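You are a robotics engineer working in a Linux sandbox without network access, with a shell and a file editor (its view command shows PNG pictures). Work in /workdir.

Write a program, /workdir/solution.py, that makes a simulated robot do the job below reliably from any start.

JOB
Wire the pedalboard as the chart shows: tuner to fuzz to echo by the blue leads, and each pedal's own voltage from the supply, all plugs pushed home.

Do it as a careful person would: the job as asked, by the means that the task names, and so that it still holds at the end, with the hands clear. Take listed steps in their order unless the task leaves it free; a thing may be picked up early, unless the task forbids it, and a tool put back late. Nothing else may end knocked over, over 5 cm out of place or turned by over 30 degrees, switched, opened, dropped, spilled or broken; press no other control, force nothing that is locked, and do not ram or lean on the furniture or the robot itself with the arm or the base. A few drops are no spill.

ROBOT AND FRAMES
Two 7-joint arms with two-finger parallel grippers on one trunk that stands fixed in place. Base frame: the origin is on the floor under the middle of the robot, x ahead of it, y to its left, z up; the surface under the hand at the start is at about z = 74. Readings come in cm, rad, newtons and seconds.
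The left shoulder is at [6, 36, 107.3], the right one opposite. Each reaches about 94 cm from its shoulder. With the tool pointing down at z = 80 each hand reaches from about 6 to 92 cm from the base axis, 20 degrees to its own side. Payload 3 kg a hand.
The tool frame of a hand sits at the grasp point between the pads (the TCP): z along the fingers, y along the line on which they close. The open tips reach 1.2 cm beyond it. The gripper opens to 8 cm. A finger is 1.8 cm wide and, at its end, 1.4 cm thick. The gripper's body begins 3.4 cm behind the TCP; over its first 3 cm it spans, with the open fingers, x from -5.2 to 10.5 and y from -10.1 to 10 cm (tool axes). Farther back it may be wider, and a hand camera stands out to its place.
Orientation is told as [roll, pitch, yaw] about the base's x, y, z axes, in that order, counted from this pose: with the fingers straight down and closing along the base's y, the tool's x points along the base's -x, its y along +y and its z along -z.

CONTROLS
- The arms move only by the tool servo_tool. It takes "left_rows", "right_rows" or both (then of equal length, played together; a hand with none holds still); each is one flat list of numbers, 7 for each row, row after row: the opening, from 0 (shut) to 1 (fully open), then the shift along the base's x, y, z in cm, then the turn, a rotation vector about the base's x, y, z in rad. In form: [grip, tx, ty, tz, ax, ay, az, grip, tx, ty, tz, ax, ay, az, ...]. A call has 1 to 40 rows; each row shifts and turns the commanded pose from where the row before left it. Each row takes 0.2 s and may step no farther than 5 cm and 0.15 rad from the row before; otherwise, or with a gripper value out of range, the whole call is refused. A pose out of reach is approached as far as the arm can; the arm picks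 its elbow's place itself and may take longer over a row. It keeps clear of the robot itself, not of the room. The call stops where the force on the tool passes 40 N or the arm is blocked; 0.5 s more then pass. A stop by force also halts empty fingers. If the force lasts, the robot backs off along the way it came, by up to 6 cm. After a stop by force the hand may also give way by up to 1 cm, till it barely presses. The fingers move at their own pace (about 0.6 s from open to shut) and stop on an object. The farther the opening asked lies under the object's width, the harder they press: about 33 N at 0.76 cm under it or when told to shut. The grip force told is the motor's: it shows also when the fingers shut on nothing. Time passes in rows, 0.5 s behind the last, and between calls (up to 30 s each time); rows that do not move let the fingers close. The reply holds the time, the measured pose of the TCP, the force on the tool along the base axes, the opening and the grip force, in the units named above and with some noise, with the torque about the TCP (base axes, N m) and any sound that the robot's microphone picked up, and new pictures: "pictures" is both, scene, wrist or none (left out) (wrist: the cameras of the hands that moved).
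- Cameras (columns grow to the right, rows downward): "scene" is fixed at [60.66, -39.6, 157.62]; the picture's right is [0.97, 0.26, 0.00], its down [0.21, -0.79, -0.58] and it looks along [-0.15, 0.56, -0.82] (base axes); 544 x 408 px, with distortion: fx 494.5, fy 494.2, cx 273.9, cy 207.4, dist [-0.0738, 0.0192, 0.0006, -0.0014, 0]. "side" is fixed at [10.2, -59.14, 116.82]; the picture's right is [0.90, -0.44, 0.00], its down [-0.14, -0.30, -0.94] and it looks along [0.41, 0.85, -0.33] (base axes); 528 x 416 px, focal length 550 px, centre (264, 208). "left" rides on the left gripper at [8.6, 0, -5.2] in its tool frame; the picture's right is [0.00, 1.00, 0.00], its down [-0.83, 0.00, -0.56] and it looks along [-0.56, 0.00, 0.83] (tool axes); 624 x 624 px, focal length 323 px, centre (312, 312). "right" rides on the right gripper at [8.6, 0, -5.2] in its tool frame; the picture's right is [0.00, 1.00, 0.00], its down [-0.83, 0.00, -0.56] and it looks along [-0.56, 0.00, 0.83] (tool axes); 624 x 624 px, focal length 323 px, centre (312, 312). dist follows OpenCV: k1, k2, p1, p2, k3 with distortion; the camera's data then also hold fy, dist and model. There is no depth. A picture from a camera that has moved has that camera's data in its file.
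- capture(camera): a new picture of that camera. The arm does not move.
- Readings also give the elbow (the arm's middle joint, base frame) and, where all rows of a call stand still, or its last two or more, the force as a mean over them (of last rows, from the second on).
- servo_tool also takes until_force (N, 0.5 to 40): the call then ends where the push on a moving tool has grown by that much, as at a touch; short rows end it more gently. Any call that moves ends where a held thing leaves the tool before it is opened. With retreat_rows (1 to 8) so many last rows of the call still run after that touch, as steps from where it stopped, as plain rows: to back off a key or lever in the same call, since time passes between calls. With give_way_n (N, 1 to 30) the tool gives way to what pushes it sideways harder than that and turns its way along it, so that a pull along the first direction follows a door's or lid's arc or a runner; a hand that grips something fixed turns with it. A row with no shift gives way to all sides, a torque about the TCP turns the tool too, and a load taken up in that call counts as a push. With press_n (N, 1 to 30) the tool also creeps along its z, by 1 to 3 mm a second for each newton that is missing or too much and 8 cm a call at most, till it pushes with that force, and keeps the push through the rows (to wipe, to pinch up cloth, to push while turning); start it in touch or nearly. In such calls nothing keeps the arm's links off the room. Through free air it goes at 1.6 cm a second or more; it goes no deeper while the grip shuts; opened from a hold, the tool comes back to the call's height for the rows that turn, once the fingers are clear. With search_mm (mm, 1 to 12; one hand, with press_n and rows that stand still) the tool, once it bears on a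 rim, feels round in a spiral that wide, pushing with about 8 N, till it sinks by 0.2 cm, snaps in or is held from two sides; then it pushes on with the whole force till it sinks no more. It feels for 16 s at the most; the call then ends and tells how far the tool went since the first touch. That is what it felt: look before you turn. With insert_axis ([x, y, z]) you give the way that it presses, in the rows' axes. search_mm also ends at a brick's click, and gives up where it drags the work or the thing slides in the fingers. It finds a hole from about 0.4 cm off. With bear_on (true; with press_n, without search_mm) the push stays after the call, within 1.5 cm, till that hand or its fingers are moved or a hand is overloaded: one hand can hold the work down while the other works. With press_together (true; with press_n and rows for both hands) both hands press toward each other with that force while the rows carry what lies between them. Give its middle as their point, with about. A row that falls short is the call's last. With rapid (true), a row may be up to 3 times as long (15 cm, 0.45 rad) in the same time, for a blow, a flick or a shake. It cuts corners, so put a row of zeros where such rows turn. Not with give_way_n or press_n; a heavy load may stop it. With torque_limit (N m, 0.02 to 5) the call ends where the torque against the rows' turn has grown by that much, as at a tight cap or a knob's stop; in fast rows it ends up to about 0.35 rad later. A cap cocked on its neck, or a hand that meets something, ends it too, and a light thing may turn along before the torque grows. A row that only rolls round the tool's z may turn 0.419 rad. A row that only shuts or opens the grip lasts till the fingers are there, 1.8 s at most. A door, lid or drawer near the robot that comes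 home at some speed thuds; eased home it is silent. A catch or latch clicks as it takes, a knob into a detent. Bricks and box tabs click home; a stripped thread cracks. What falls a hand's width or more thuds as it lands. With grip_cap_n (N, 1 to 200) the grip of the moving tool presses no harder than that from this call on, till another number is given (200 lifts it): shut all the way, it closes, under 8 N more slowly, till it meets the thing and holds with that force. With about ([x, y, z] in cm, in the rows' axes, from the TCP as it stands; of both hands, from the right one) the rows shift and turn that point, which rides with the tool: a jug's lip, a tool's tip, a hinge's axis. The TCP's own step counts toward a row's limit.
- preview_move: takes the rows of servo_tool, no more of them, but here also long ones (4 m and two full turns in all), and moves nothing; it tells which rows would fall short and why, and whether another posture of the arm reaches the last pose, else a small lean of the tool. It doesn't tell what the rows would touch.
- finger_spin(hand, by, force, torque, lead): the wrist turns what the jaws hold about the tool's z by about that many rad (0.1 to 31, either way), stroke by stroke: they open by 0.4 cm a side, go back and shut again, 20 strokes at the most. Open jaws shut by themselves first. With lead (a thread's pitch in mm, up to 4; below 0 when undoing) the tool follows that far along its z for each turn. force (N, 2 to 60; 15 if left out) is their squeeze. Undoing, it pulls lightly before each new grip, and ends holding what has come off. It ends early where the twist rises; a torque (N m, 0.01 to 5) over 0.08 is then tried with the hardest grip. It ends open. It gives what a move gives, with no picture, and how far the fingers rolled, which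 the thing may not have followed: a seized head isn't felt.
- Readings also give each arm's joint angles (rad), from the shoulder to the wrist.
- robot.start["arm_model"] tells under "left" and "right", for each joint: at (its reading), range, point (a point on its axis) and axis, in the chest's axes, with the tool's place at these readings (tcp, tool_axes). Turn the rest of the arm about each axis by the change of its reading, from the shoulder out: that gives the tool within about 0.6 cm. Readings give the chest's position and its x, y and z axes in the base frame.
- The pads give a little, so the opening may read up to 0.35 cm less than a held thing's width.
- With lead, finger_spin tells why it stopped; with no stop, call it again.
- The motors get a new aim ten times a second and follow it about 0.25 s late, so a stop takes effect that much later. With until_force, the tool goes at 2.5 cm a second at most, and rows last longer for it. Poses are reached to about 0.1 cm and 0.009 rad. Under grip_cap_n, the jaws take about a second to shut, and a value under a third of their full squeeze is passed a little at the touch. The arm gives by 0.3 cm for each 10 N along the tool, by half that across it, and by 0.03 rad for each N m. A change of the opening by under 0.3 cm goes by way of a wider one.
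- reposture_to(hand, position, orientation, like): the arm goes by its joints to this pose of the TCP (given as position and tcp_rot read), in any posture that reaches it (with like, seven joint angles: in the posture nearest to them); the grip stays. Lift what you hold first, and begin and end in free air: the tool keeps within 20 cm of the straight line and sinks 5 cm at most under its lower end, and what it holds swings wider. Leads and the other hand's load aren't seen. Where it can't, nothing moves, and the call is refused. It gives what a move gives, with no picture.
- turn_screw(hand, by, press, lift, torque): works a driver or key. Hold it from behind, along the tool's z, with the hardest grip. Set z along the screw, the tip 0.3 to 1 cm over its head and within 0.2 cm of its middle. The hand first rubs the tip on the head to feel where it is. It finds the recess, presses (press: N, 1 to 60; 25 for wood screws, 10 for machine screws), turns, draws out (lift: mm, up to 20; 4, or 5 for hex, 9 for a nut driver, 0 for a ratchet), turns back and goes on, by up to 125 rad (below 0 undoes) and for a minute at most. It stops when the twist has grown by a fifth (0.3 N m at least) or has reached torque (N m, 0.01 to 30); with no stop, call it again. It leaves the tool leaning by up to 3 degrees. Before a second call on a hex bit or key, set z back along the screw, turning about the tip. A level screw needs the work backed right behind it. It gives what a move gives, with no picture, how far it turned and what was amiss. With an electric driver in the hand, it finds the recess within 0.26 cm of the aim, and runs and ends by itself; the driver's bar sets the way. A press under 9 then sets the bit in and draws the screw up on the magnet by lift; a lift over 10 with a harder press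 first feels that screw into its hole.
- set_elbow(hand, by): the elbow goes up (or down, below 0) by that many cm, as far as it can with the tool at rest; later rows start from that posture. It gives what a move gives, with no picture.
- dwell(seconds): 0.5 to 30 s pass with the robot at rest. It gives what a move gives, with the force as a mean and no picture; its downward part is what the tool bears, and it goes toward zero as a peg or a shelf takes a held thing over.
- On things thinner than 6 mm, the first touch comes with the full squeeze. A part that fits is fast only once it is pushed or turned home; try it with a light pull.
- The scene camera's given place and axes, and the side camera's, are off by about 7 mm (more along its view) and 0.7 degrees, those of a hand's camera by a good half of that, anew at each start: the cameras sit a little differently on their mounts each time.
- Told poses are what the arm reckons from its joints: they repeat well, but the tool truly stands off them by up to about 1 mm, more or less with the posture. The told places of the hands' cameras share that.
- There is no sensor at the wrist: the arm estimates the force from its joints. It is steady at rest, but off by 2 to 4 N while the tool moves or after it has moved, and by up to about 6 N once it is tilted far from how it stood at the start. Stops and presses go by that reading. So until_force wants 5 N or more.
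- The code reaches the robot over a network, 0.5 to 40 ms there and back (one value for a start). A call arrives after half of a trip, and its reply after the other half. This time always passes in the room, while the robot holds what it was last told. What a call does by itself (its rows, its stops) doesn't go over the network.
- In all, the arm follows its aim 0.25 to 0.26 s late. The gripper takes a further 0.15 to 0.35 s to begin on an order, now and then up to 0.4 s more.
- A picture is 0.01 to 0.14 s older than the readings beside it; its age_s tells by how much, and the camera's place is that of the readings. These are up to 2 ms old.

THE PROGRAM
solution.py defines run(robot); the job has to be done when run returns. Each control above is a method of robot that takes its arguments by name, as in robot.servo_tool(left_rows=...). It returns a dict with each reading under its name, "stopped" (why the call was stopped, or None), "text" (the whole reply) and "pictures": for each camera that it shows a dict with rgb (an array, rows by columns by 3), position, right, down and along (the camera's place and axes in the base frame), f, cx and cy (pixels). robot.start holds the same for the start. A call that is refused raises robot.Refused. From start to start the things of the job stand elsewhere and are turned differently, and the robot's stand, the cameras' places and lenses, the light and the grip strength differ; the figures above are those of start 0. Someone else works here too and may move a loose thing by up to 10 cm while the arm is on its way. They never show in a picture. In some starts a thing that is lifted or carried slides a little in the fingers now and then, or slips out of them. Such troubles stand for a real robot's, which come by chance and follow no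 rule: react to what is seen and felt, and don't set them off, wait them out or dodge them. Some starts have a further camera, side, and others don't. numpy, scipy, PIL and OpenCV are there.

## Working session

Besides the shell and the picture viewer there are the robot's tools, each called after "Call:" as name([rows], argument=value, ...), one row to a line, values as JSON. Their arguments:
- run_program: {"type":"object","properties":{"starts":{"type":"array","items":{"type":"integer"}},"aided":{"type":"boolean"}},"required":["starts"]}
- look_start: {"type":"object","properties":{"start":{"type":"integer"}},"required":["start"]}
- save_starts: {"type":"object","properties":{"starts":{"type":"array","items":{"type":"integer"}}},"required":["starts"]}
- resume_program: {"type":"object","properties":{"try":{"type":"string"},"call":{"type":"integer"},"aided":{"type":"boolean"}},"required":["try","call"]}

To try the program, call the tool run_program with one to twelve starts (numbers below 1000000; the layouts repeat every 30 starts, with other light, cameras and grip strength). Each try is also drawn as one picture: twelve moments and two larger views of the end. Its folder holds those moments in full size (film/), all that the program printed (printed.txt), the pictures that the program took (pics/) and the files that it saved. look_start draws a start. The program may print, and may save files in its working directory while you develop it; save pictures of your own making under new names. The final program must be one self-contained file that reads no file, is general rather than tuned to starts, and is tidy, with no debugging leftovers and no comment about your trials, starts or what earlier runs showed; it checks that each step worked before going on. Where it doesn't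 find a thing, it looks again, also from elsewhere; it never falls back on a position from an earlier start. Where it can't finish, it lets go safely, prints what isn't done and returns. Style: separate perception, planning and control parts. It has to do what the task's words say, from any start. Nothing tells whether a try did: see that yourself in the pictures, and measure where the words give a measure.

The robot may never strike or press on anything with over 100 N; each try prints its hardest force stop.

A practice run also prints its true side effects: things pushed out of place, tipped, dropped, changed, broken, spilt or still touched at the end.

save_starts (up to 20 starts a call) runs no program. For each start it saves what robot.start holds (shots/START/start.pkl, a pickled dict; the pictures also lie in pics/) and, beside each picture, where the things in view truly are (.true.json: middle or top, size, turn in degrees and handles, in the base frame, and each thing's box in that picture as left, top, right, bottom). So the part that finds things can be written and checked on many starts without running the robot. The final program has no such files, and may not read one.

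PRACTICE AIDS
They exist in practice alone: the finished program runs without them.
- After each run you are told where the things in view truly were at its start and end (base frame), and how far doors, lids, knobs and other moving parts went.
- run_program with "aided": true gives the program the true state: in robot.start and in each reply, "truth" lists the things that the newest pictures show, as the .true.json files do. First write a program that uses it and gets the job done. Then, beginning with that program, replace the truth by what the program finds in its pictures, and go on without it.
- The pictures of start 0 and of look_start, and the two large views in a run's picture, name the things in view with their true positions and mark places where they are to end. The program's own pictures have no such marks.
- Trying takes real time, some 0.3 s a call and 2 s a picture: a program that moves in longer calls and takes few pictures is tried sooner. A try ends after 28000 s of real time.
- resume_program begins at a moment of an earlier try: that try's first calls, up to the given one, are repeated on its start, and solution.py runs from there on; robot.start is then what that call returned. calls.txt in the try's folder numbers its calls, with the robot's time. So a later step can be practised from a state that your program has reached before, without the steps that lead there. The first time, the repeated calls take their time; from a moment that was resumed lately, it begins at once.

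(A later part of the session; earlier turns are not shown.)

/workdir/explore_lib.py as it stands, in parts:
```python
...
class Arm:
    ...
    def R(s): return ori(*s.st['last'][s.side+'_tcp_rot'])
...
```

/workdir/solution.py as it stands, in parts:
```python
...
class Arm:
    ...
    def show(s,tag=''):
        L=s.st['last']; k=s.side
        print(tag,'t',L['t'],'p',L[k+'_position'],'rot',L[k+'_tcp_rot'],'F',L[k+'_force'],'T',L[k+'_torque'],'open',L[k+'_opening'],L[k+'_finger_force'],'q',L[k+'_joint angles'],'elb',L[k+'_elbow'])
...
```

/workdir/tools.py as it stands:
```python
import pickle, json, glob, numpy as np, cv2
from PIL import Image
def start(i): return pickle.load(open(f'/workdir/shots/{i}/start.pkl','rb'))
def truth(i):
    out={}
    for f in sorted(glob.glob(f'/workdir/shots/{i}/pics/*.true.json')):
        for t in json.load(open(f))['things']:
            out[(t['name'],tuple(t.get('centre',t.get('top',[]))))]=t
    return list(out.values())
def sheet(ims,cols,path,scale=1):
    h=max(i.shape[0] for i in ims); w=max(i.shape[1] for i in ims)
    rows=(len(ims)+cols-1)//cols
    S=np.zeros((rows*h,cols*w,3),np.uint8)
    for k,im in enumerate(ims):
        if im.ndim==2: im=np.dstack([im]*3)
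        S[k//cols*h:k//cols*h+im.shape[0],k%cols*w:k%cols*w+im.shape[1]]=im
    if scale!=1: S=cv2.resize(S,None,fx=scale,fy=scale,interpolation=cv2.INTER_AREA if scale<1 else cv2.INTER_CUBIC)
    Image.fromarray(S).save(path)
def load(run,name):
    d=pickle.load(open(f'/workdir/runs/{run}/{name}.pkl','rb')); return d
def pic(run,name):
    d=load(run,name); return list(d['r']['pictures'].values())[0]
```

```bash
cd /workdir; cat rect.py; cat ba.py | head -40; python ba2.py | tail -40; python -c "
from tools import *
for i in range(30):
    d=start(i); print(i,d['left_position'],d['left_tcp_rot'],d['right_position'],d['right_tcp_rot'],d['chest position'],list(d['pictures']),d['pictures']['left']['f'])
"
```

```text
from ba import *
e=np.zeros(6)
yaw=np.radians(-9); F=np.array([np.cos(yaw),np.sin(yaw),0]); Lf=np.array([-F[1],F[0],0]); Z=np.array([0,0,1.])
c0=np.array([64.5,12.9,0])-6.0*F
def rect(p,c,org,U,V,ur,vr,s):
    u,v=np.meshgrid(np.arange(ur[0],ur[1],np.sign(ur[1]-ur[0])/s),np.arange(vr[0],vr[1],np.sign(vr[1]-vr[0])/s))
    X=org+u[...,None]*U+v[...,None]*V
    uv=proj(c,X).astype(np.float32)
    return cv2.remap(p['rgb'],uv[...,0],uv[...,1],cv2.INTER_CUBIC)
if __name__=='__main__':
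    ims=[]
    for n in ['v2','v3','v4','v5','v6','v13']:
        p=P[names.index(n)]
        ims.append(rect(p,cam(p,e),c0,Lf,Z,(23,-23),(82,74.5),40))
    sheet(ims,1,'tmp/a.png')
from tools import *
from explore_lib import ori
from scipy.spatial.transform import Rotation as Rot
from scipy.optimize import least_squares
RUN='003_start0'
names=['v0','v1','v2','v3','v4','v5','v6','v7','v8','v9','v11','v12','v13','v14','v20','v21','v22','v23']
P=[pic(RUN,n) for n in names]
def cam(p,e=np.zeros(6),f=None):
    R=np.array([p['right'],p['down'],p['along']]).T
    U,_,V=np.linalg.svd(R); R=U@V
    return np.array(p['position'])+R@e[:3], R@Rot.from_rotvec(e[3:6]).as_matrix(), f or p['f']
def proj(c,X):
    Y=(X-c[0])@c[1]; return Y[...,:2]/Y[...,2:]*c[2]+311.5
def ray(c,uv):
    d=np.concatenate([(uv-311.5)/c[2],np.ones(uv.shape[:-1]+(1,))],-1)@c[1].T; return d/np.linalg.norm(d,axis=-1,keepdims=True)
if __name__=='__main__':
    s=cv2.SIFT_create(contrastThreshold=0.02,enable_precise_upscale=True)
    m=np.full((624,624),255,np.uint8); m[570:]=0; m[400:,:205]=0; m[400:,420:]=0
    K=[s.detectAndCompute(cv2.cvtColor(p['rgb'],cv2.COLOR_RGB2GRAY),m) for p in P]
    pairs=[]
    for i in range(len(P)):
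        for j in range(i):
            ms=[a for a,b in cv2.BFMatcher().knnMatch(K[i][1],K[j][1],k=2) if a.distance<0.7*b.distance and b.distance>0]
            ms=[a for a in ms if sum(x.trainIdx==a.trainIdx for x in ms)==1]
            if len(ms)>5: pairs.append((i,j,np.array([K[i][0][a.queryIdx].pt for a in ms]),np.array([K[j][0][a.trainIdx].pt for a in ms])))
    def res(e):
        C=[cam(p,e) for p in P]; out=[]
        for i,j,a,b in pairs:
            ra,rb=ray(C[i],a),ray(C[j],b); t=C[j][0]-C[i][0]
            na=np.cross(t,ra); nb=np.cross(t,rb)
            out.append((na*rb).sum(1)/np.sqrt((na**2).sum(1)+(nb**2).sum(1))*323)
        return np.concatenate(out)
    e=np.zeros(6)
    for sc in (4,2,1,0.7):
        ok=abs(res(e))<2*sc
        e=least_squares(lambda e:res(e)[ok],e,loss='cauchy',f_scale=sc/2).x; print(e.round(4),np.median(abs(res(e)[ok])),ok.sum())
    print(np.median(abs(res(e*0)[ok])))
    np.save('tmp/e003.npy',e)
61 [ 0.1914  0.0604 -0.604   0.0084 -0.0048  0.0106] 0.690137095278063
63 [ 0.2049  0.0918 -0.6367  0.0092 -0.005   0.011 ] 0.6974435684421071
63 [ 0.2049  0.0932 -0.6376  0.0093 -0.005   0.011 ] 0.6965800185797966
[4.1000e-02 1.9212e+01 7.7888e+01]
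[-0.087 15.606 77.96 ]
[-0.129 10.377 77.969]
[-0.167  6.776 77.98 ]
[-0.201  3.178 77.988]
[-0.122 -2.42  77.959]
[-0.155 -6.413 77.965]
[ -0.16  -11.982  77.967]
[ -0.143 -15.574  77.958]
[  0.206 -19.308  77.861]
v2 8 [-0.56 -0.03] [0.32 0.48]
v3 5 [-0.07 -0.54] [0.28 0.15]
v4 7 [1.47 0.12] [0.64 0.19]
v5 7 [ 0.41 -0.33] [0.53 0.13]
v6 5 [-0.06 -0.87] [0.43 0.39]
v7 5 [0.45 0.21] [0.04 0.25]
v8 6 [-0.78  0.32] [0.47 0.23]
v9 6 [ 0.66 -0.08] [0.72 0.12]
v13 7 [-0.87  0.24] [0.55 0.28]
v14 7 [-0.55  0.52] [0.57 0.23]
0 [55.16, 36.07, 105.28] [0.0, -0.002, 0.0] [40.85, -4.06, 110.87] [0.0, 0.0, 0.0] [-0.0, -0.0, 107.28] ['scene', 'right', 'left', 'side'] 322.8
1 [45.39, 32.02, 104.27] [0.0, 0.0, 0.0] [52.45, -11.52, 109.76] [0.0, 0.0, 0.0] [0.0, -0.0, 107.3] ['scene', 'right', 'left', 'side'] 322.8
2 [53.55, 41.75, 110.74] [0.0, 0.0, 0.0] [61.73, -12.88, 104.76] [0.0, 0.0, 0.002] [0.0, -0.01, 107.31] ['scene', 'right', 'left', 'side'] 322.8
3 [48.5, 34.33, 105.66] [-0.002, 0.0, 0.002] [40.86, -4.14, 106.05] [0.0, 0.0, 0.0] [-0.02, -0.01, 107.3] ['scene', 'right', 'left', 'side'] 322.8
4 [45.15, 35.21, 105.19] [0.0, 0.002, 0.0] [67.0, -14.66, 103.98] [0.0, 0.0, -0.002] [0.01, 0.0, 107.3] ['scene', 'right', 'left', 'side'] 322.8
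5 [49.32, 43.74, 104.69] [0.001, 0.0, -0.003] [40.56, -6.32, 110.21] [-0.002, 0.002, 0.0] [0.0, -0.0, 107.31] ['scene', 'right', 'left', 'side'] 322.8
6 [37.16, 36.72, 104.21] [0.0, 0.0, -0.002] [40.84, -4.23, 107.12] [0.0, 0.0, 0.0] [0.0, -0.0, 107.3] ['scene', 'right', 'left', 'side'] 322.8
7 [42.21, 34.43, 104.45] [0.0, 0.0, -0.002] [50.79, -11.85, 103.4] [0.0, 0.0, 0.0] [0.0, -0.01, 107.3] ['scene', 'right', 'left', 'side'] 322.8
8 [41.43, 41.94, 101.19] [-0.002, 0.002, -0.002] [63.78, -2.89, 110.88] [0.0, 0.0, 0.0] [0.0, 0.0, 107.31] ['scene', 'right', 'left', 'side'] 322.8
9 [47.85, 34.77, 103.23] [0.0, 0.0, 0.0] [54.26, -9.26, 109.97] [0.0, 0.0, 0.0] [-0.0, -0.0, 107.29] ['scene', 'right', 'left', 'side'] 322.8
10 [45.42, 43.11, 101.93] [0.0, 0.0, 0.0] [48.19, -5.67, 102.93] [0.0, -0.002, 0.0] [0.01, -0.02, 107.29] ['scene', 'right', 'left', 'side'] 322.8
11 [49.71, 40.99, 102.26] [0.0, 0.0, -0.002] [63.69, -16.29, 102.24] [0.0, 0.0, 0.0] [-0.0, 0.01, 107.31] ['scene', 'right', 'left', 'side'] 322.8
12 [47.31, 45.12, 104.3] [0.0, 0.0, -0.002] [58.85, -0.21, 105.18] [0.0, 0.0, 0.0] [0.0, 0.02, 107.3] ['scene', 'right', 'left', 'side'] 322.8
13 [44.7, 39.41, 104.21] [-0.002, 0.0, 0.002] [63.37, -10.65, 109.19] [0.0, 0.0, 0.0] [0.0, 0.01, 107.3] ['scene', 'right', 'left', 'side'] 322.8
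14 [46.0, 40.76, 101.6] [0.0, 0.0, 0.0] [48.48, -1.01, 110.34] [0.0, 0.0, 0.002] [0.01, -0.0, 107.28] ['scene', 'right', 'left', 'side'] 322.8
15 [45.95, 44.2, 106.87] [0.0, 0.0, 0.0] [40.92, -3.31, 110.86] [0.0, 0.0, 0.0] [0.0, 0.0, 107.3] ['scene', 'right', 'left', 'side'] 322.8
16 [55.89, 36.58, 100.97] [0.0, 0.0, 0.0] [57.29, -17.83, 104.12] [0.0, -0.002, -0.002] [0.01, 0.0, 107.3] ['scene', 'right', 'left', 'side'] 322.8
17 [51.22, 30.28, 107.86] [0.0, 0.0, -0.003] [58.26, -11.67, 101.02] [0.0, 0.0, -0.003] [-0.02, -0.01, 107.29] ['scene', 'right', 'left', 'side'] 322.8
18 [43.84, 37.35, 107.0] [0.0, 0.0, 0.0] [60.66, -10.52, 110.91] [0.0, 0.0, -0.002] [0.0, 0.01, 107.31] ['scene', 'right', 'left', 'side'] 322.8
19 [56.99, 36.47, 107.55] [0.0, 0.0, 0.0] [63.38, -19.53, 109.31] [0.0, 0.0, 0.0] [-0.01, -0.03, 107.28] ['scene', 'right', 'left', 'side'] 322.8
20 [40.83, 33.89, 110.86] [0.0, 0.0, -0.002] [65.96, 0.67, 100.5] [0.002, 0.0, 0.0] [0.02, 0.0, 107.31] ['scene', 'right', 'left', 'side'] 322.8
21 [55.22, 40.54, 109.52] [0.0, 0.0, 0.0] [40.9, -3.82, 107.28] [0.0, 0.0, 0.0] [-0.03, -0.01, 107.31] ['scene', 'right', 'left', 'side'] 322.8
22 [45.8, 33.75, 103.36] [0.0, 0.001, 0.002] [50.64, -8.48, 105.95] [0.0, -0.002, 0.0] [-0.01, 0.0, 107.32] ['scene', 'right', 'left', 'side'] 322.8
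23 [42.24, 36.74, 102.82] [0.0, 0.0, 0.0] [48.29, -4.81, 104.03] [-0.002, 0.0, 0.0] [-0.01, -0.01, 107.28] ['scene', 'right', 'left', 'side'] 322.8
24 [43.27, 34.26, 101.35] [0.002, 0.002, 0.0] [52.24, -14.63, 101.32] [0.0, 0.0, -0.002] [0.0, 0.0, 107.31] ['scene', 'right', 'left', 'side'] 322.8
25 [51.56, 39.03, 104.4] [0.0, 0.0, -0.002] [59.01, -16.4, 105.77] [0.0, 0.0, 0.0] [0.01, 0.0, 107.29] ['scene', 'right', 'left', 'side'] 322.8
26 [56.31, 33.03, 105.07] [0.0, 0.0, -0.002] [63.67, -18.58, 108.9] [0.0, 0.0, 0.0] [-0.01, -0.01, 107.29] ['scene', 'right', 'left', 'side'] 322.8
27 [54.78, 42.51, 111.01] [0.0, 0.0, 0.0] [64.2, -15.3, 107.73] [0.0, 0.0, -0.002] [-0.0, -0.0, 107.3] ['scene', 'right', 'left', 'side'] 322.8
28 [56.6, 34.07, 110.98] [0.0, 0.0, -0.002] [58.24, -15.03, 109.06] [0.0, 0.0, -0.002] [-0.01, -0.01, 107.31] ['scene', 'right', 'left', 'side'] 322.8
29 [50.61, 35.57, 110.16] [-0.002, -0.002, 0.0] [62.28, -11.77, 107.83] [0.0, 0.0, 0.0] [0.0, 0.01, 107.31] ['scene', 'right', 'left', 'side'] 322.8
```

```bash
cd /workdir; cat > src/a_facts.py <<'EOF'
"""Wire the pedalboard: two blue patch leads and two black power leads.

Lengths are in cm and angles in rad, in the robot's base frame unless said otherwise.
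"""
from dataclasses import dataclass, field, replace
from itertools import product

import cv2
import numpy as np
from scipy.optimize import least_squares
from scipy.spatial.transform import Rotation

# ======================================================================================
# What is known beforehand: the chart and the sizes of the things and of the hand
# ======================================================================================

TABLE = 74.0
UP = np.array([0.0, 0.0, 1.0])


@dataclass(frozen=True)
class Kind:
    """A type of lead. Places along the plug count from its middle toward its tip."""
    name: str
    boot: float           # where the cord enters the boot
    body: tuple           # rear and front end of the body
    tip: float
    radius: float         # of the body
    shaft_radius: float
    cord_radius: float
    hold: float           # where the fingers take the body


PATCH = Kind("blue", -3.7, (-2.75, 0.7), 3.7, 0.69, 0.32, 0.275, -1.05)
POWER = Kind("black", -2.3, (-1.4, 1.2), 2.2, 0.525, 0.275, 0.19, -0.35)
CORD_LENGTH = 33.0


@dataclass(frozen=True)
class Socket:
    name: str
    kind: Kind
    side: float           # to the left of the board's middle


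SOCKETS = {socket.name: socket for socket in (
    Socket("tuner in", PATCH, 19.2), Socket("tuner out", PATCH, 15.6),
    Socket("fuzz in", PATCH, 10.4), Socket("fuzz 9 V", POWER, 6.8), Socket("fuzz out", PATCH, 3.2),
    Socket("supply 18 V", POWER, -2.4), Socket("supply 9 V", POWER, -6.4),
    Socket("echo in", PATCH, -12.0), Socket("echo 18 V", POWER, -15.6), Socket("echo out", PATCH, -19.2))}

# Each wire of the chart: its left and its right socket.
CHART = [(SOCKETS[left], SOCKETS[right]) for left, right in (
    ("fuzz out", "echo in"), ("supply 18 V", "echo 18 V"),
    ("fuzz 9 V", "supply 9 V"), ("tuner out", "fuzz in"))]

SOCKET_HEIGHT = TABLE + 3.95
PEDAL_BOTTOM, PEDAL_TOP, KNOB_TOP = TABLE + 2.5, TABLE + 6.5, TABLE + 8.2
PEDAL_HALF_WIDTH, PEDAL_DEPTH = 5.4, 10.7
FUZZ_SIDE, ECHO_SIDE = 6.8, -15.6
BOARD_HALF_WIDTH, BOARD_DEPTH = 22.2, 13.0

FINGER_REACH = 1.27       # beyond the TCP
FINGER_WIDTH, FINGER_THICKNESS = 1.8, 1.43
FULL_OPENING = 8.0


def heading(angle):
    return np.array([np.cos(angle), np.sin(angle), 0.0])


def wrap(angle):
    return (angle + np.pi) % (2 * np.pi) - np.pi


@dataclass(frozen=True, eq=False)
class Pose:
    """A pose of the TCP: fingers down, facing `yaw`, their tips leaning forward by `tilt`."""
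    position: np.ndarray
    yaw: float
    tilt: float = 0.0

    @property
    def axes(self):
        return Rotation.from_euler("yz", [-self.tilt, self.yaw]).as_matrix() * [-1, 1, -1]

    def shifted(self, shift):
        return replace(self, position=self.position + shift)

    def at_height(self, z):
        return self.shifted((z - self.position[2]) * UP)

    def toward(self, other, share):
        return Pose(self.position + share * (other.position - self.position),
                    self.yaw + share * (other.yaw - self.yaw),
                    self.tilt + share * (other.tilt - self.tilt))


@dataclass(frozen=True, eq=False)
class Board:
    """The pedalboard: the middle of its row of sockets, and the way that plugs go in."""
    origin: np.ndarray
    yaw: float

    def point(self, side, out, z):
        """The place `side` to the left of the middle and `out` in front of the sockets."""
        side, out, z = (part[..., None] for part in np.broadcast_arrays(side, out, z))
        return (self.origin * [1, 1, 0] + side * heading(self.yaw + np.pi / 2)
                - out * heading(self.yaw) + z * UP)

    def local(self, points):
        """The side and out of these places."""
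        offset = points - self.origin
        return offset @ heading(self.yaw + np.pi / 2), -offset @ heading(self.yaw)

    def mouth(self, socket):
        return self.point(socket.side, 0.0, self.origin[2])

    def moved(self, change):
        return Board(self.origin + change[:3], self.yaw + change[3])


class Trouble(Exception):
    """A step did not work; the message tells which."""
EOF
cat > src/b_board.py <<'EOF'
# ======================================================================================
# Perception: cameras and the board
# ======================================================================================

class View:
    """A picture and the place of its camera, corrected by how the camera sits on its mount."""

    def __init__(self, picture, mount=(0,) * 6, opening=None):
        self.picture, self.opening = picture, opening
        self.rgb = picture["rgb"]
        told = Rotation.from_matrix(np.array([picture[axis] for axis in ("right", "down", "along")]).T)
        self.position = np.array(picture["position"]) + told.apply(mount[:3])
        self.axes = (told * Rotation.from_rotvec(mount[3:])).as_matrix()
        self.focal = np.array([picture["f"], picture.get("fy", picture["f"])])
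        self.centre = np.array([picture["cx"], picture["cy"]]) - 0.5
        self.distortion = np.array(picture.get("dist", [0.0] * 5))

    def with_mount(self, mount):
        return View(self.picture, mount, self.opening)

    def project(self, points):
        """The pixels of these places; far outside the picture for what lies behind the camera."""
        seen = (points - self.position) @ self.axes
        flat = np.clip(seen[..., :2] / np.maximum(seen[..., 2:], 1e-3), -1.5, 1.5)
        radial = (flat ** 2).sum(-1, keepdims=True)
        k1, k2 = self.distortion[:2]
        return flat * (1 + k1 * radial + k2 * radial ** 2) * self.focal + self.centre

    def on_level(self, pixels, z):
        """Where the rays of these pixels meet the height z."""
        lens = np.array([[self.focal[0], 0, self.centre[0]], [0, self.focal[1], self.centre[1]], [0, 0, 1]])
        flat = cv2.undistortPoints(np.float64(pixels).reshape(-1, 1, 2), lens, self.distortion)[:, 0]
        rays = np.c_[flat, np.ones(len(flat))] @ self.axes.T
        return self.position + rays * (z - self.position[2]) / np.minimum(rays[:, 2:], -1e-3)

    def sample(self, image, points):
        return cv2.remap(image, np.float32(self.project(points)), None, cv2.INTER_LINEAR)

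    def shows(self, points):
        """Whether these places lie in the picture and are not hidden by the camera's own hand."""
        column, row = np.moveaxis(self.project(points), -1, 0)
        height, width = self.rgb.shape[:2]
        inside = (column > 1) & (column < width - 2) & (row > 1) & (row < height - 2)
        if self.opening is None:
            return inside
        across, down = (column - self.centre[0]) / self.focal[0], (row - self.centre[1]) / self.focal[1]
        between_fingers = (abs(across) < self.opening / 23 - 0.015) & (down < 0.79)
        return inside & ((down < 0.26) | between_fingers)


def pedal_colours(view):
    """Masks of the fuzz's red and of the echo's green."""
    red, green, blue = np.moveaxis(cv2.GaussianBlur(np.float32(view.rgb), (0, 0), 1) + 4, -1, 0)
    return ((red > 2.3 * green) & (red > 2 * blue) & (blue > 0.5 * green),
            (green > 1.5 * red) & (green > blue))


def search_board(views):
    """The board's rough pose, from a red and a green square at their distance; or None."""
    cell = 0.5
    xs, ys = np.arange(15, 120, cell), np.arange(-60, 75, cell)
    level = np.stack(np.broadcast_arrays(xs[:, None], ys, PEDAL_TOP), -1)
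    red, green = np.sum([[view.sample(np.float32(mask), level) for mask in pedal_colours(view)]
                         for view in views], 0)
    offsets = np.arange(-56, 57) * cell
    offsets = np.stack(np.broadcast_arrays(offsets[:, None], offsets, 0.0), -1)
    best_score, best = 0.25, None
    for yaw in np.radians(np.arange(-45, 46, 3)):
        side, out = Board(np.zeros(3), yaw).local(offsets)
        score = 1.0
        for colour, middle in ((red, FUZZ_SIDE), (green, ECHO_SIDE)):
            outside = outside_pedal(side - middle, out)
            square = np.float32(1.5 * (outside < 0) - 0.5 * (outside < 3))
            match = cv2.filter2D(colour, -1, square, borderType=cv2.BORDER_CONSTANT)
            score = score * np.sqrt(np.maximum(match, 0) / (outside < 0).sum())
        i, j = np.unravel_index(score.argmax(), score.shape)
        if score[i, j] > best_score:
            best_score, best = score[i, j], Board(np.array([xs[i], ys[j], SOCKET_HEIGHT]), yaw)
    return best and fit_pedals(views, best)


def outside_pedal(side, out):
    return np.maximum(abs(side) - PEDAL_HALF_WIDTH, abs(out + PEDAL_DEPTH / 2) - PEDAL_DEPTH / 2)


def fit_pedals(views, board):
    """Move the board till the rays of the red and green pixels pass through their pedals."""
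    bundles = []
    for view in views:
        for mask, middle in zip(pedal_colours(view), (FUZZ_SIDE, ECHO_SIDE)):
            pixels = np.argwhere(mask)[::3, ::-1]
            if len(pixels):
                rays = np.array([view.on_level(pixels, z) for z in np.linspace(PEDAL_BOTTOM, PEDAL_TOP, 7)])
                side, out = board.local(rays)
                bundles.append((rays[:, outside_pedal(side - middle, out).min(0) < 3.0], middle))

    def misses(change):
        moved = board.moved([*change[:2], 0, change[2] / 15])
        places = [(moved.local(rays), middle) for rays, middle in bundles]
        return np.concatenate([np.maximum(outside_pedal(side - middle, out).min(0) + 0.3, 0)
                               for (side, out), middle in places])

    change = least_squares(misses, np.zeros(3), loss="soft_l1", f_scale=0.5, max_nfev=30).x
    return board.moved([*change[:2], 0, change[2] / 15])


def spot_socket(view, board, socket, reach):
    """The pixel of an empty socket's mouth, within `reach` of where it should be; or None."""
    scale, half = 25, 15
    steps = np.arange(-half - int(reach * scale), half + int(reach * scale) + 1) / scale
    patch = board.point(socket.side + steps, 0.0, board.origin[2] + steps[:, None])
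    sight = view.position - board.mouth(socket)
    facing = -sight @ heading(board.yaw) / np.linalg.norm(sight)
    if facing < 0.35 or not view.shows(patch[half:-half, half:-half]).all():
        return None
    rho = np.hypot(*np.mgrid[-half:half + 1, -half:half + 1]) / scale
    pixel = np.linalg.norm(sight) / view.focal[0]
    shape = np.float32(rho > 0.36 if socket.kind is PATCH else abs(rho - 0.35) < 0.05)
    shape = cv2.GaussianBlur(shape, (0, 0), 0.6 * pixel * scale, sigmaY=0.6 * pixel * scale / facing)
    match = cv2.matchTemplate(view.sample(np.float32(view.rgb[..., :2].mean(-1)), patch), shape,
                              cv2.TM_CCOEFF_NORMED)
    _, quality, _, (j, i) = cv2.minMaxLoc(match)
    if quality < 0.6 or min(i, j) == 0 or max(i, j) == len(match) - 1:
        return None
    side = steps[half + j] + peak_offset(match[i, j - 1:j + 2]) / scale
    rise = steps[half + i] + peak_offset(match[i - 1:i + 2, j]) / scale
    return view.project(board.point(socket.side + side, 0.0, board.origin[2] + rise))


def peak_offset(three):
    return 0.5 * (three[0] - three[2]) / min(three[0] - 2 * three[1] + three[2], -1e-9)


def fit_sockets(views, board, sockets, mount, board_doubt, mount_doubt, reach):
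    """Fit the board's pose and the camera's mount to the sockets that the views show.

    Returns both, and the sockets that agree with the fit.
    """
    doubt = np.r_[board_doubt, mount_doubt]
    change, agreeing = np.zeros(10), []
    for window in (reach, 0.4):
        sightings = [(k, socket, spot_socket(view.with_mount(mount + change[4:]), board.moved(change), socket, window))
                     for k, view in enumerate(views) for socket in sockets]
        sightings = [sighting for sighting in sightings if sighting[2] is not None]
        if not sightings:
            return board, mount, []

        def errors(scaled):
            moved = board.moved(scaled * doubt)
            mounted = [view.with_mount(mount + (scaled * doubt)[4:]) for view in views]
            return np.concatenate([mounted[k].project(moved.mouth(socket)) - pixel
                                   for k, socket, pixel in sightings] + [0.7 * scaled])

        fit = least_squares(errors, np.zeros(10), loss="soft_l1", f_scale=1.0)
        change = fit.x * doubt
        off = np.hypot(*fit.fun[:-10].reshape(-1, 2).T)
        agreeing = [socket for (_, socket, _), error in zip(sightings, off) if error < 3.0]
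    return board.moved(change), mount + change[4:], agreeing
EOF
cat > src/e_kinematics.py <<'EOF'
# ======================================================================================
# Planning: the arm's posture
# ======================================================================================

def glide(start, end, step, turn, eased=False):
    """Poses from `start` to `end`, at most `step` and `turn` apart."""
    count = max(np.linalg.norm(end.position - start.position) / step,
                np.hypot(end.yaw - start.yaw, end.tilt - start.tilt) / turn)
    count = max(1, int(np.ceil(count * (1.5 if eased else 1))))
    shares = np.arange(1, count + 1) / count
    return [start.toward(end, share) for share in (shares ** 2 * (3 - 2 * shares) if eased else shares)]


class Kinematics:
    """Foresees an arm's postures, to keep its joints in range and its elbow within the shoulder's width."""
    ELBOW_OUT = 2.0
    LONGEST = 70.5        # from shoulder to wrist

    def __init__(self, model, chest, chest_axes):
        frame = np.array(chest_axes).T
        self.rest, self.limits = np.array(model["at"]), np.array(model["range"])
        self.axes = np.array(model["axis"]) @ frame.T
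        self.axes /= np.linalg.norm(self.axes, axis=1, keepdims=True)
        self.points = np.array(model["point"]) @ frame.T + chest
        self.tcp = frame @ model["tcp"] + chest
        self.tool = frame @ np.array(model["tool_axes"]).T
        self.shoulder = self.points[1] * [1, 1, 0] + chest[2] * UP
        self.outward = np.sign(self.shoulder[1])

    def forward(self, joints):
        """The TCP, the tool's axes, the Jacobian and a point on each joint's axis."""
        rotation, shift, axes, points = np.eye(3), np.zeros(3), [], []
        turns = Rotation.from_rotvec(self.axes * (joints - self.rest)[:, None]).as_matrix()
        for axis, point, turn in zip(self.axes, self.points, turns):
            axes.append(rotation @ axis)
            points.append(rotation @ point + shift)
            shift, rotation = shift + rotation @ (point - turn @ point), rotation @ turn
        tcp, axes, points = rotation @ self.tcp + shift, np.array(axes), np.array(points)
        return tcp, rotation @ self.tool, np.r_[np.cross(axes, tcp - points).T, axes.T], points

    def settle(self, joints, pose):
        """The nearest joint angles for a nearby pose."""
        target = pose.axes
        for _ in range(2):
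            tcp, axes, jacobian, _ = self.forward(joints)
            error = np.r_[pose.position - tcp, Rotation.from_matrix(target @ axes.T).as_rotvec()]
            joints = joints + np.linalg.lstsq(jacobian, error, rcond=None)[0]
        return joints

    def follows(self, joints, start, poses):
        """Whether the arm gets through these poses from this posture."""
        for end in poses:
            for pose in glide(start, end, 8.0, 0.4):
                joints = self.settle(joints, pose)
                points = self.forward(joints)[3]
                if ((joints < self.limits[:, 0] + 0.04).any() or (joints > self.limits[:, 1] - 0.04).any()
                        or np.linalg.norm(points[4] - self.shoulder) > self.LONGEST
                        or (points[3, 1] - self.shoulder[1]) * self.outward > self.ELBOW_OUT):
                    return False
            start = end
        return True

    def swung(self, joints, pose, sense):
        """The posture with the elbow a little farther in (sense 1) or out (-1)."""
        idle = 0.25 * np.linalg.svd(self.forward(joints)[2])[2][-1]
        return min((self.settle(joints + way * idle, pose) for way in (1, -1)),
                   key=lambda option: sense * self.outward * self.forward(option)[3][3, 1])

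    def posture_for(self, joints, start, poses):
        """The posture at `start`, as near the present one as may be, that gets through the poses."""
        if self.follows(joints, start, poses):
            return joints
        if max(np.linalg.norm(pose.position - self.shoulder) for pose in poses) > self.LONGEST + 25:
            return None
        options = {1: joints, -1: joints}
        for _, sense in product(range(6), (1, -1)):
            options[sense] = self.swung(options[sense], start, sense)
            if self.follows(options[sense], start, poses):
                return options[sense]
        return None
EOF
cat > src/g_arm.py <<'EOF'
# ======================================================================================
# Control: one arm
# ======================================================================================

class Arm:
    """Moves one hand. Both arms share `readings`, the robot's newest reply."""
    ROW_TIME, MOST_ROWS = 0.2, 40

    def __init__(self, robot, side, readings):
        self.robot, self.side, self.readings = robot, side, readings
        self.kinematics = Kinematics(readings["arm_model"][side], np.array(readings["chest position"]),
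                                     readings["chest axes"])
        self.asked_opening = FULL_OPENING
        self.mount, self.calibrated = np.zeros(6), False

    def read(self, name):
        return np.array(self.readings[f"{self.side}_{name}"], float)

    @property
    def pose(self):
        _, pitch, yaw = self.read("tcp_rot")
        return Pose(self.read("position"), yaw, -pitch)

    @property
    def opening(self):
        return float(self.read("opening"))

    def look(self):
        picture = self.robot.capture(camera=self.side)["pictures"][self.side]
        return View(picture, self.mount, self.opening)

    def send(self, steps, **options):
        """Run rows of shift and turn; returns why they were stopped, or None."""
        rows = [float(value) for step in steps for value in (self.asked_opening / FULL_OPENING, *step)]
        self.readings.update(self.robot.servo_tool(**{f"{self.side}_rows": rows}, **options))
        return self.readings["stopped"]

    def try_move(self, *poses, speed=22.0, turn_rate=0.7, eased=False, **options):
        """Go through these poses; returns why the arm was stopped, or None."""
        start, steps = self.pose, []
        position = start.position
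        axes = Rotation.from_euler("xyz", self.read("tcp_rot")).as_matrix() * [-1, 1, -1]
        for end in poses:
            for pose in glide(start, end, speed * self.ROW_TIME, turn_rate * self.ROW_TIME, eased):
                steps.append([*(pose.position - position), *Rotation.from_matrix(pose.axes @ axes.T).as_rotvec()])
                position, axes = pose.position, pose.axes
            start = end
        for first in range(0, len(steps), self.MOST_ROWS):
            if self.send(steps[first:first + self.MOST_ROWS], **options):
                break
        return self.readings["stopped"]

    def move(self, *poses, **options):
        stopped = self.try_move(*poses, **options)
        if stopped or np.linalg.norm(self.pose.position - poses[-1].position) > 1.0:
            raise Trouble(f"the {self.side} hand did not get there: {stopped or 'out of reach'}")

    def set_opening(self, opening):
        self.asked_opening = opening
        self.send([[0.0] * 6])

    def posture_for(self, poses):
        return self.kinematics.posture_for(self.read("joint angles"), self.pose, poses)

    def reaches(self, *poses):
        return self.posture_for(poses) is not None

    def prepare(self, *poses):
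        """In free air, swing the elbow to where it suits all of these poses."""
        joints = self.posture_for(poses)
        if joints is None:
            raise Trouble(f"the {self.side} arm has no posture for this move")
        if abs(joints - self.read("joint angles")).max() > 0.01:
            self.readings.update(self.robot.reposture_to(
                hand=self.side, position=self.read("position").tolist(),
                orientation=self.read("tcp_rot").tolist(), like=joints.tolist()))
EOF
cat > devkit.py <<'EOF'
# dev only: records every reply for replay
import pickle as _pickle, time as _time
class Recorder:
    def __init__(self, robot):
        self._r=robot; self.start=robot.start; self.Refused=robot.Refused
        self._f=open('rec.pkl','wb'); _pickle.dump(('start',{},dict(robot.start)),self._f); self._f.flush()
    def note(self,name,**k):
        _pickle.dump(('note:'+name,k,None),self._f); self._f.flush()
    def __getattr__(self,name):
        def call(**k):
            try: r=getattr(self._r,name)(**k)
            except self._r.Refused as e:
                _pickle.dump((name,k,{'refused':str(e)}),self._f); self._f.flush(); raise
            _pickle.dump((name,k,dict(r)),self._f); self._f.flush(); return r
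        return call
EOF
cat > build.py <<'EOF'
import sys,glob
parts=[open(f).read().strip('\n') for f in sorted(glob.glob('/workdir/src/*.py'))]
text='\n\n\n'.join(parts)+'\n'
open('/workdir/lib.py','w').write(text)
if len(sys.argv)>1 and sys.argv[1]!='final':
    text+='\n\n'+open('/workdir/devkit.py').read()+'\n\n'+open('/workdir/'+sys.argv[1]).read()
if len(sys.argv)>1: open('/workdir/solution.py','w').write(text)
EOF
cat >> tools.py <<'EOF'
def rec(run):
    out=[]
    f=open((glob.glob(f'/workdir/runs/{run}*/rec.pkl') or [run])[0],'rb')
    while True:
        try: out.append(pickle.load(f))
        except EOFError: return out
EOF
python build.py; cat > t1.py <<'EOF'
from lib import *
from tools import *
import time
B=pickle.load(open('tmp/boards.pkl','rb'))
for i in range(30):
    d=start(i); t=time.time()
    b=search_board([View(p) for p in d['pictures'].values()])
    tr=[(x['centre'],x['yaw']) for x in truth(i) if 'pedalboard' in x['name']]
    print(i,b.point(0,-6.15,0)[:2].round(1),np.degrees(b.yaw).round(1),'old',B[i][1:3],np.degrees(B[i][3]).round(),tr,round(time.time()-t,2))
EOF
python t1.py
```

```text
0 [65.8 12.3] -7.1 old (np.float64(59.0), np.float64(12.0)) -4.0 [([64.5, 12.9, 77.9], -99.0)] 0.27
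1 [76.6 16.8] 0.2 old (np.float64(70.5), np.float64(16.0)) 0.0 [] 0.23
2 [65.1 10.2] -5.0 old (np.float64(58.5), np.float64(10.0)) -4.0 [] 0.25
3 [74.4 21. ] 5.4 old (np.float64(65.5), np.float64(19.0)) 12.0 [] 0.24
4 [72.4 17.3] 3.4 old (np.float64(66.5), np.float64(17.5)) 2.0 [] 0.24
5 [76.3 13.7] -2.2 old (np.float64(67.5), np.float64(10.5)) 0.0 [] 0.22
6 [65.6 15.4] -0.4 old (np.float64(59.5), np.float64(15.0)) -1.0 [] 0.26
7 [77.3 13.1] 0.5 old (np.float64(70.5), np.float64(12.0)) 4.0 [] 0.25
8 [68.7 22.3] -6.2 old (np.float64(62.5), np.float64(23.0)) -7.0 [] 0.25
9 [64.9  9.6] 10.2 old (np.float64(58.5), np.float64(8.5)) 11.0 [] 0.23
10 [69.9 16.5] -8.7 old (np.float64(63.0), np.float64(16.5)) -8.0 [] 0.23
11 [71.9 12.8] -3.0 old (np.float64(64.5), np.float64(11.5)) -4.0 [] 0.26
12 [71.8 19. ] 3.4 old (np.float64(65.0), np.float64(18.5)) 2.0 [] 0.23
13 [64.3 11.8] -5.5 old (np.float64(58.0), np.float64(12.0)) -6.0 [] 0.23
14 [77.3 21.1] 1.2 old (np.float64(67.0), np.float64(20.5)) 0.0 [] 0.25
15 [77.6 15.5] -0.9 old (np.float64(71.5), np.float64(15.0)) -1.0 [] 0.22
16 [83.9  8.6] -3.1 old (np.float64(77.5), np.float64(9.0)) -2.0 [] 0.25
17 [72.7 12. ] -0.0 old (np.float64(66.5), np.float64(12.0)) -1.0 [] 0.23
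18 [71.6 12.2] -1.7 old (np.float64(65.5), np.float64(12.5)) -2.0 [] 0.25
19 [78.1 10.3] 3.9 old (np.float64(72.0), np.float64(10.5)) 4.0 [] 0.25
20 [68.3 20.4] 1.5 old (np.float64(62.5), np.float64(20.5)) -1.0 [] 0.24
21 [62.4 16.9] -3.6 old (np.float64(55.5), np.float64(17.0)) -4.0 [] 0.23
22 [73.6 16.2] -5.4 old (np.float64(67.0), np.float64(16.0)) -4.0 [] 0.23
23 [75.1 16.8] 0.9 old (np.float64(69.0), np.float64(16.5)) 0.0 [] 0.21
24 [74.9 11.4] -0.3 old (np.float64(69.0), np.float64(11.0)) -1.0 [] 0.24
25 [74.6 13.4] -5.3 old (np.float64(69.0), np.float64(13.0)) -7.0 [] 0.24
26 [79.   8.7] -2.0 old (np.float64(72.5), np.float64(9.0)) -4.0 [] 0.23
27 [68.  13.2] 1.3 old (np.float64(61.5), np.float64(12.0)) 2.0 [] 0.23
28 [73.7 15.1] 2.5 old (np.float64(67.5), np.float64(14.0)) 2.0 [] 0.25
29 [78.6 22. ] 9.1 old (np.float64(72.0), np.float64(21.0)) 8.0 [] 0.25
```

```bash
cd /workdir; cat > x_data.py <<'EOF'
def run(robot):
    robot=Recorder(robot); t0=_time.time()
    rd=dict(robot.start)
    L=Arm(robot,'left',rd); R=Arm(robot,'right',rd)
    board=search_board([View(p) for p in robot.start['pictures'].values()])
    R.move(Pose(np.array([40,-32,110.]),0.0))
    def go(p):
        q=L.read('joint angles'); L.prepare(p)
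        if abs(q-L.read('joint angles')).max()>0.01: print('  reposture',q,L.read('joint angles'),L.read('elbow'))
        L.move(p); print('  t',rd['t'],'elbow',L.read('elbow'),'err',(L.pose.position-p.position).round(2))
    tops=[]; truth={}
    for s in (12,0,-12):
        go(Pose(board.point(s,12,101),board.yaw,-0.15)); robot.note('survey',s=s)
        r=robot.capture(camera='left'); tops.append(View(r['pictures']['left'],opening=8))
        for t in r.get('truth',[]):
            if 'plug' in t['name']: truth[tuple(t['centre'])]=t
    board=fit_pedals(tops,board); print('pedals',board.point(0,-6.15,0),np.degrees(board.yaw))
    views=[]
    for s,d,z,yaw,tilt in ((-13,13,89,0.45,0.25),(-3,13,88,-0.4,0.25),(0,8,86,0,0),(3,13,88,0.4,0.25),(13,13,89,-0.45,0.25)):
        go(Pose(board.point(s,d,z),board.yaw+yaw,tilt)); robot.note('calib'); views.append(L.look())
    board,L.mount,ok=fit_sockets(views,board,list(SOCKETS.values()),L.mount,[1,1,0.05,0.05],[.4,.4,.5,.008,.008,.008],1.0)
    print('sockets',board.point(0,-6.15,board.origin[2]),np.degrees(board.yaw),L.mount.round(3),len(ok))
    pl=sorted(truth.values(),key=lambda t:-t['centre'][1])
    for t in pl[::2]:
        c=np.array(t['centre']); yaw=board.yaw+(0.9 if board.local(c)[0]>0 else -0.9)
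        p=Pose(c+5*heading(yaw),yaw).at_height(87)
        if L.reaches(p): go(p); robot.note('hover',c=c); L.look()
        else: print('no reach',c)
    print('real',_time.time()-t0)
EOF
python build.py x_data.py
```

```text
(no output)
```

Call:
run_program(starts=[0,20,16], aided=true)

```text
start 0: the program ran to its end; ended at 23 s after 25 calls; force stops 0; side effects: none; picture: runs/009_start0/film.png
truly, at the start (base frame, cm): blue patch lead middle [43.2, 17.2, 74.3]; patch plug middle [39.0, 28.0, 74.7], turned 10.0 degrees; patch plug middle [43.2, 28.7, 74.7], turned 11.0 degrees; blue patch lead middle [48.1, 3.1, 74.4]; patch plug middle [50.8, -8.1, 74.7], turned -176.0 degrees; patch plug middle [46.7, -8.4, 74.7], turned -176.0 degrees; black power lead middle [51.3, 13.9, 74.3]; power plug middle [47.4, 23.6, 74.5], turned 10.0 degrees; power plug middle [51.6, 24.3, 74.5], turned 10.0 degrees; black power lead middle [37.8, 9.6, 74.3]; power plug middle [44.4, 1.5, 74.5], turned -152.0 degrees; power plug middle [40.7, -0.4, 74.5], turned -152.0 degrees; door lever middle [23.9, 55.1, 102.1], turned to -0.0 degrees (shut 0.0, open 40.0); pedalboard middle [64.5, 12.9, 77.9], turned -99.0 degrees; small valve middle [53.4, -18.4, 78.2], turned -30.0 degrees; fuse middle [47.5, -18.4, 76.0], turned -90.0 degrees
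truly, at the end (base frame, cm): blue patch lead middle [43.2, 17.2, 74.3]; patch plug middle [39.0, 28.0, 74.7], turned 10.0 degrees; patch plug middle [43.2, 28.7, 74.7], turned 11.0 degrees; blue patch lead middle [48.1, 3.1, 74.4]; patch plug middle [50.8, -8.1, 74.7], turned -176.0 degrees; patch plug middle [46.7, -8.4, 74.7], turned -176.0 degrees; black power lead middle [51.3, 13.9, 74.3]; power plug middle [47.4, 23.6, 74.5], turned 10.0 degrees; power plug middle [51.6, 24.3, 74.5], turned 10.0 degrees; black power lead middle [37.8, 9.6, 74.3]; power plug middle [44.4, 1.5, 74.5], turned -152.0 degrees; power plug middle [40.7, -0.4, 74.5], turned -152.0 degrees; small valve middle [53.4, -18.4, 78.2], turned -30.0 degrees; rectifier valve middle [59.2, -18.4, 79.4], turned -65.0 degrees; fuse middle [47.5, -18.4, 76.0], turned -90.0 degrees; small valve middle [53.4, -23.6, 78.2], turned -70.0 degrees
truly, parts that move: door lever turns from 0 (shut) to 40 (open) degrees: -0 at the start, -0 to -0 on the way, -0 at the end
  t 3.5 elbow [  8.99  34.7  139.81] err [-0.06  0.01  0.02]
  t 4.7 elbow [ 10.68  32.89 139.52] err [-0.01 -0.05 -0.03]
  t 5.9 elbow [ 14.53  30.18 138.3 ] err [0.   0.05 0.01]
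pedals [64.83236973 12.74275169  0.        ] -7.928614797743157
  t 7.5 elbow [ 16.7   28.31 137.21] err [0.02 0.   0.05]
  t 9.6 elbow [ 15.42  31.78 138.32] err [-0.02 -0.02 -0.06]
  t 11.0 elbow [ 20.7   31.68 136.18] err [ 0.07 -0.    0.04]
  t 12.3 elbow [ 14.31  32.9  138.69] err [-0.08  0.08 -0.06]
  t 14.5 elbow [ 12.38  34.59 139.31] err [ 0.09 -0.04  0.07]
sockets [64.50625098 12.84267997 77.93254032] -8.510988739433513 [-0.077 -0.038 -0.665  0.006  0.004  0.004] 28
  t 17.7 elbow [ 14.31  35.2  138.9 ] err [ 0.02  0.03 -0.06]
  t 18.9 elbow [ 20.39  33.79 136.5 ] err [-0.06 -0.03 -0.03]
  t 22.1 elbow [ 22.7  26.7 133.7] err [-0.07 -0.05 -0.01]
  t 23.2 elbow [ 27.6  21.7 127.2] err [0.03 0.03 0.01]
real 25.631867170333862

start 20: the program ran to its end; ended at 25 s after 25 calls; force stops 0; side effects: none; picture: runs/009_start20/film.png
truly, at the start (base frame, cm): blue patch lead middle [44.1, 29.5, 74.3]; patch plug middle [44.3, 41.0, 74.7], turned -12.0 degrees; patch plug middle [48.4, 40.2, 74.7], turned -12.0 degrees; blue patch lead middle [52.6, 18.1, 74.5]; patch plug middle [56.5, 7.3, 74.7], turned -169.0 degrees; patch plug middle [53.3, 6.8, 74.7], turned -166.0 degrees; black power lead middle [55.3, 27.8, 74.3]; power plug middle [52.5, 37.9, 74.5], turned 4.0 degrees; power plug middle [56.7, 38.2, 74.5], turned 4.0 degrees; black power lead middle [45.9, 4.9, 74.3]; power plug middle [46.7, -5.6, 74.5], turned 173.0 degrees; power plug middle [42.6, -5.1, 74.5], turned 173.0 degrees; rectifier valve middle [64.2, -13.4, 79.4], turned -65.0 degrees; wiring chart middle [85.2, 5.8, 87.7], turned -89.0 degrees; power valve middle [70.0, -13.4, 78.7], turned -50.0 degrees; small valve middle [58.4, -13.4, 78.2], turned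 -30.0 degrees
truly, at the end (base frame, cm): blue patch lead middle [44.1, 29.5, 74.3]; patch plug middle [44.3, 41.0, 74.7], turned -12.0 degrees; patch plug middle [48.4, 40.2, 74.7], turned -12.0 degrees; blue patch lead middle [52.6, 18.1, 74.5]; patch plug middle [56.5, 7.3, 74.7], turned -169.0 degrees; patch plug middle [53.3, 6.8, 74.7], turned -166.0 degrees; black power lead middle [55.3, 27.8, 74.3]; power plug middle [52.5, 37.9, 74.5], turned 4.0 degrees; power plug middle [56.7, 38.2, 74.5], turned 4.0 degrees; black power lead middle [45.9, 4.9, 74.3]; power plug middle [46.7, -5.6, 74.5], turned 173.0 degrees; power plug middle [42.6, -5.1, 74.5], turned 173.0 degrees; fuse middle [52.5, -13.4, 76.0], turned -90.0 degrees; pilot bulb middle [52.5, -18.6, 76.5], turned -90.0 degrees; small valve middle [58.4, -13.4, 78.2], turned -30.0 degrees; small valve middle [58.4, -18.6, 78.2], turned -70.0 degrees
truly, parts that move: door lever turns from 0 (shut) to 40 (open) degrees: -0 at the start, -0 to -0 on the way, -0 at the end
  t 4.9 elbow [  9.09  35.5  139.79] err [-0.01 -0.09  0.02]
  t 6.0 elbow [ 11.2   33.7  139.51] err [-0.01  0.07 -0.04]
  t 7.2 elbow [ 15.21  31.19 138.31] err [-0.03  0.02  0.01]
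pedals [67.79177953 20.54506573  0.        ] 1.7028279811640372
  t 8.8 elbow [ 18.09  28.9  136.79] err [ 0.04 -0.08 -0.04]
  t 10.7 elbow [ 16.39  32.7  138.1 ] err [ 0.05  0.07 -0.03]
  t 12.1 elbow [ 21.08  33.   136.12] err [-0.07 -0.05  0.07]
  t 13.4 elbow [ 15.    33.69 138.59] err [-0.02  0.05 -0.04]
  t 15.6 elbow [ 12.61  35.41 139.31] err [-0.01 -0.03 -0.01]
sockets [68.10391562 20.41337144 77.93243656] 1.9341845302856806 [-0.131  0.314 -0.305  0.003 -0.004 -0.009] 30
  t 18.7 elbow [ 15.    37.81 138.61] err [0.01 0.   0.04]
  t 19.9 elbow [ 23.19  37.   134.99] err [0.05 0.04 0.04]
  t 23.2 elbow [ 27.4   28.11 130.71] err [-0.05  0.01  0.  ]
  t 24.8 elbow [ 23.19  23.59 132.1 ] err [ 0.03  0.03 -0.02]
real 27.349372148513794

start 16: the program crashed; ended at 25 s after 24 calls; force stops 0; side effects: none; picture: runs/009_start16/film.png
truly, at the start (base frame, cm): blue patch lead middle [60.5, 10.0, 74.9]; patch plug middle [58.8, 21.4, 74.7], turned -4.0 degrees; patch plug middle [62.8, 21.2, 74.7], turned -3.0 degrees; blue patch lead middle [70.1, 2.9, 74.3]; patch plug middle [72.7, -8.4, 74.7], turned -177.0 degrees; patch plug middle [68.5, -8.6, 74.7], turned -177.0 degrees; black power lead middle [70.4, 28.4, 74.3]; power plug middle [68.9, 38.8, 74.5], turned -3.0 degrees; power plug middle [73.1, 38.6, 74.5], turned -3.0 degrees; black power lead middle [64.5, 14.5, 74.3]; power plug middle [62.4, 4.2, 74.5], turned 157.0 degrees; power plug middle [58.6, 5.8, 74.5], turned 157.0 degrees; door lever middle [43.9, 55.1, 102.1], turned to -0.0 degrees (shut 0.0, open 40.0); fuse middle [67.5, -18.4, 76.0], turned -90.0 degrees; pilot bulb middle [67.5, -23.6, 76.5], turned -90.0 degrees; small valve middle [73.4, -18.4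, 78.2], turned -30.0 degrees
truly, at the end (base frame, cm): blue patch lead middle [60.5, 10.0, 74.9]; patch plug middle [58.8, 21.4, 74.7], turned -4.0 degrees; patch plug middle [62.8, 21.2, 74.7], turned -3.0 degrees; blue patch lead middle [70.1, 2.9, 74.3]; patch plug middle [72.7, -8.4, 74.7], turned -177.0 degrees; patch plug middle [68.5, -8.6, 74.7], turned -177.0 degrees; black power lead middle [70.4, 28.4, 74.3]; power plug middle [68.9, 38.8, 74.5], turned -3.0 degrees; power plug middle [73.1, 38.6, 74.5], turned -3.0 degrees; black power lead middle [64.5, 14.5, 74.3]; power plug middle [62.4, 4.2, 74.5], turned 157.0 degrees; power plug middle [58.6, 5.8, 74.5], turned 157.0 degrees; small valve middle [73.4, -18.4, 78.2], turned -30.0 degrees; rectifier valve middle [79.2, -18.4, 79.4], turned -65.0 degrees; fuse middle [67.5, -18.4, 76.0], turned -90.0 degrees; small valve middle [73.4, -23.6, 78.2], turned -70.0 degrees
truly, parts that move: door lever turns from 0 (shut) to 40 (open) degrees: -0 at the start, -0 to -0 on the way, -0 at the end; door turns from 0 (shut) to 100 (open) degrees: 0 at the start, 0 to 0 on the way, 0 at the end
  t 4.3 elbow [ 24.48  32.66 133.99] err [-0.08  0.02  0.02]
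  t 5.6 elbow [ 26.41  29.11 131.9 ] err [-0.03 -0.06  0.07]
  t 6.7 elbow [ 28.7   24.21 127.68] err [0.08 0.16 0.04]
pedals [83.82166051  8.53109642  0.        ] -3.6952064323235754
  t 9.1 elbow [ 26.1  21.2 128.4] err [ 0.03 -0.03 -0.1 ]
  t 11.1 elbow [ 27.2   29.41 131.18] err [-0.03 -0.15  0.03]
  t 12.4 elbow [ 31.29  28.3  126.51] err [-0.08  0.05 -0.05]
  t 13.7 elbow [ 25.4   27.62 132.2 ] err [ 0.13  0.12 -0.1 ]
  t 15.7 elbow [ 25.2   35.91 133.71] err [-0.06 -0.11  0.18]
sockets [83.82831101  8.46230646 77.93793753] -3.2929302720937543 [-0.036  0.139  0.445 -0.002 -0.009 -0.01 ] 24
  t 18.7 elbow [ 30.6   37.81 128.7 ] err [-0.04  0.1  -0.1 ]
  t 20.2 elbow [ 24.72  32.39 133.79] err [ 0.04 -0.01 -0.04]
  t 23.4 elbow [ 29.11  28.   128.9 ] err [ 0.01  0.03 -0.01]
Traceback (most recent call last):
  File "solution.py", line 490, in run
    if L.reaches(p): go(p); robot.note('hover',c=c); L.look()
                     ~~^^^
  File "solution.py", line 473, in go
    L.move(p); print('  t',rd['t'],'elbow',L.read('elbow'),'err',(L.pose.position-p.position).round(2))
    ~~~~~~^^^
  File "solution.py", line 424, in move
    raise Trouble(f"the {self.side} hand did not get there: {stopped or 'out of reach'}")
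<run_path>.Trouble: the left hand did not get there: out of reach
```

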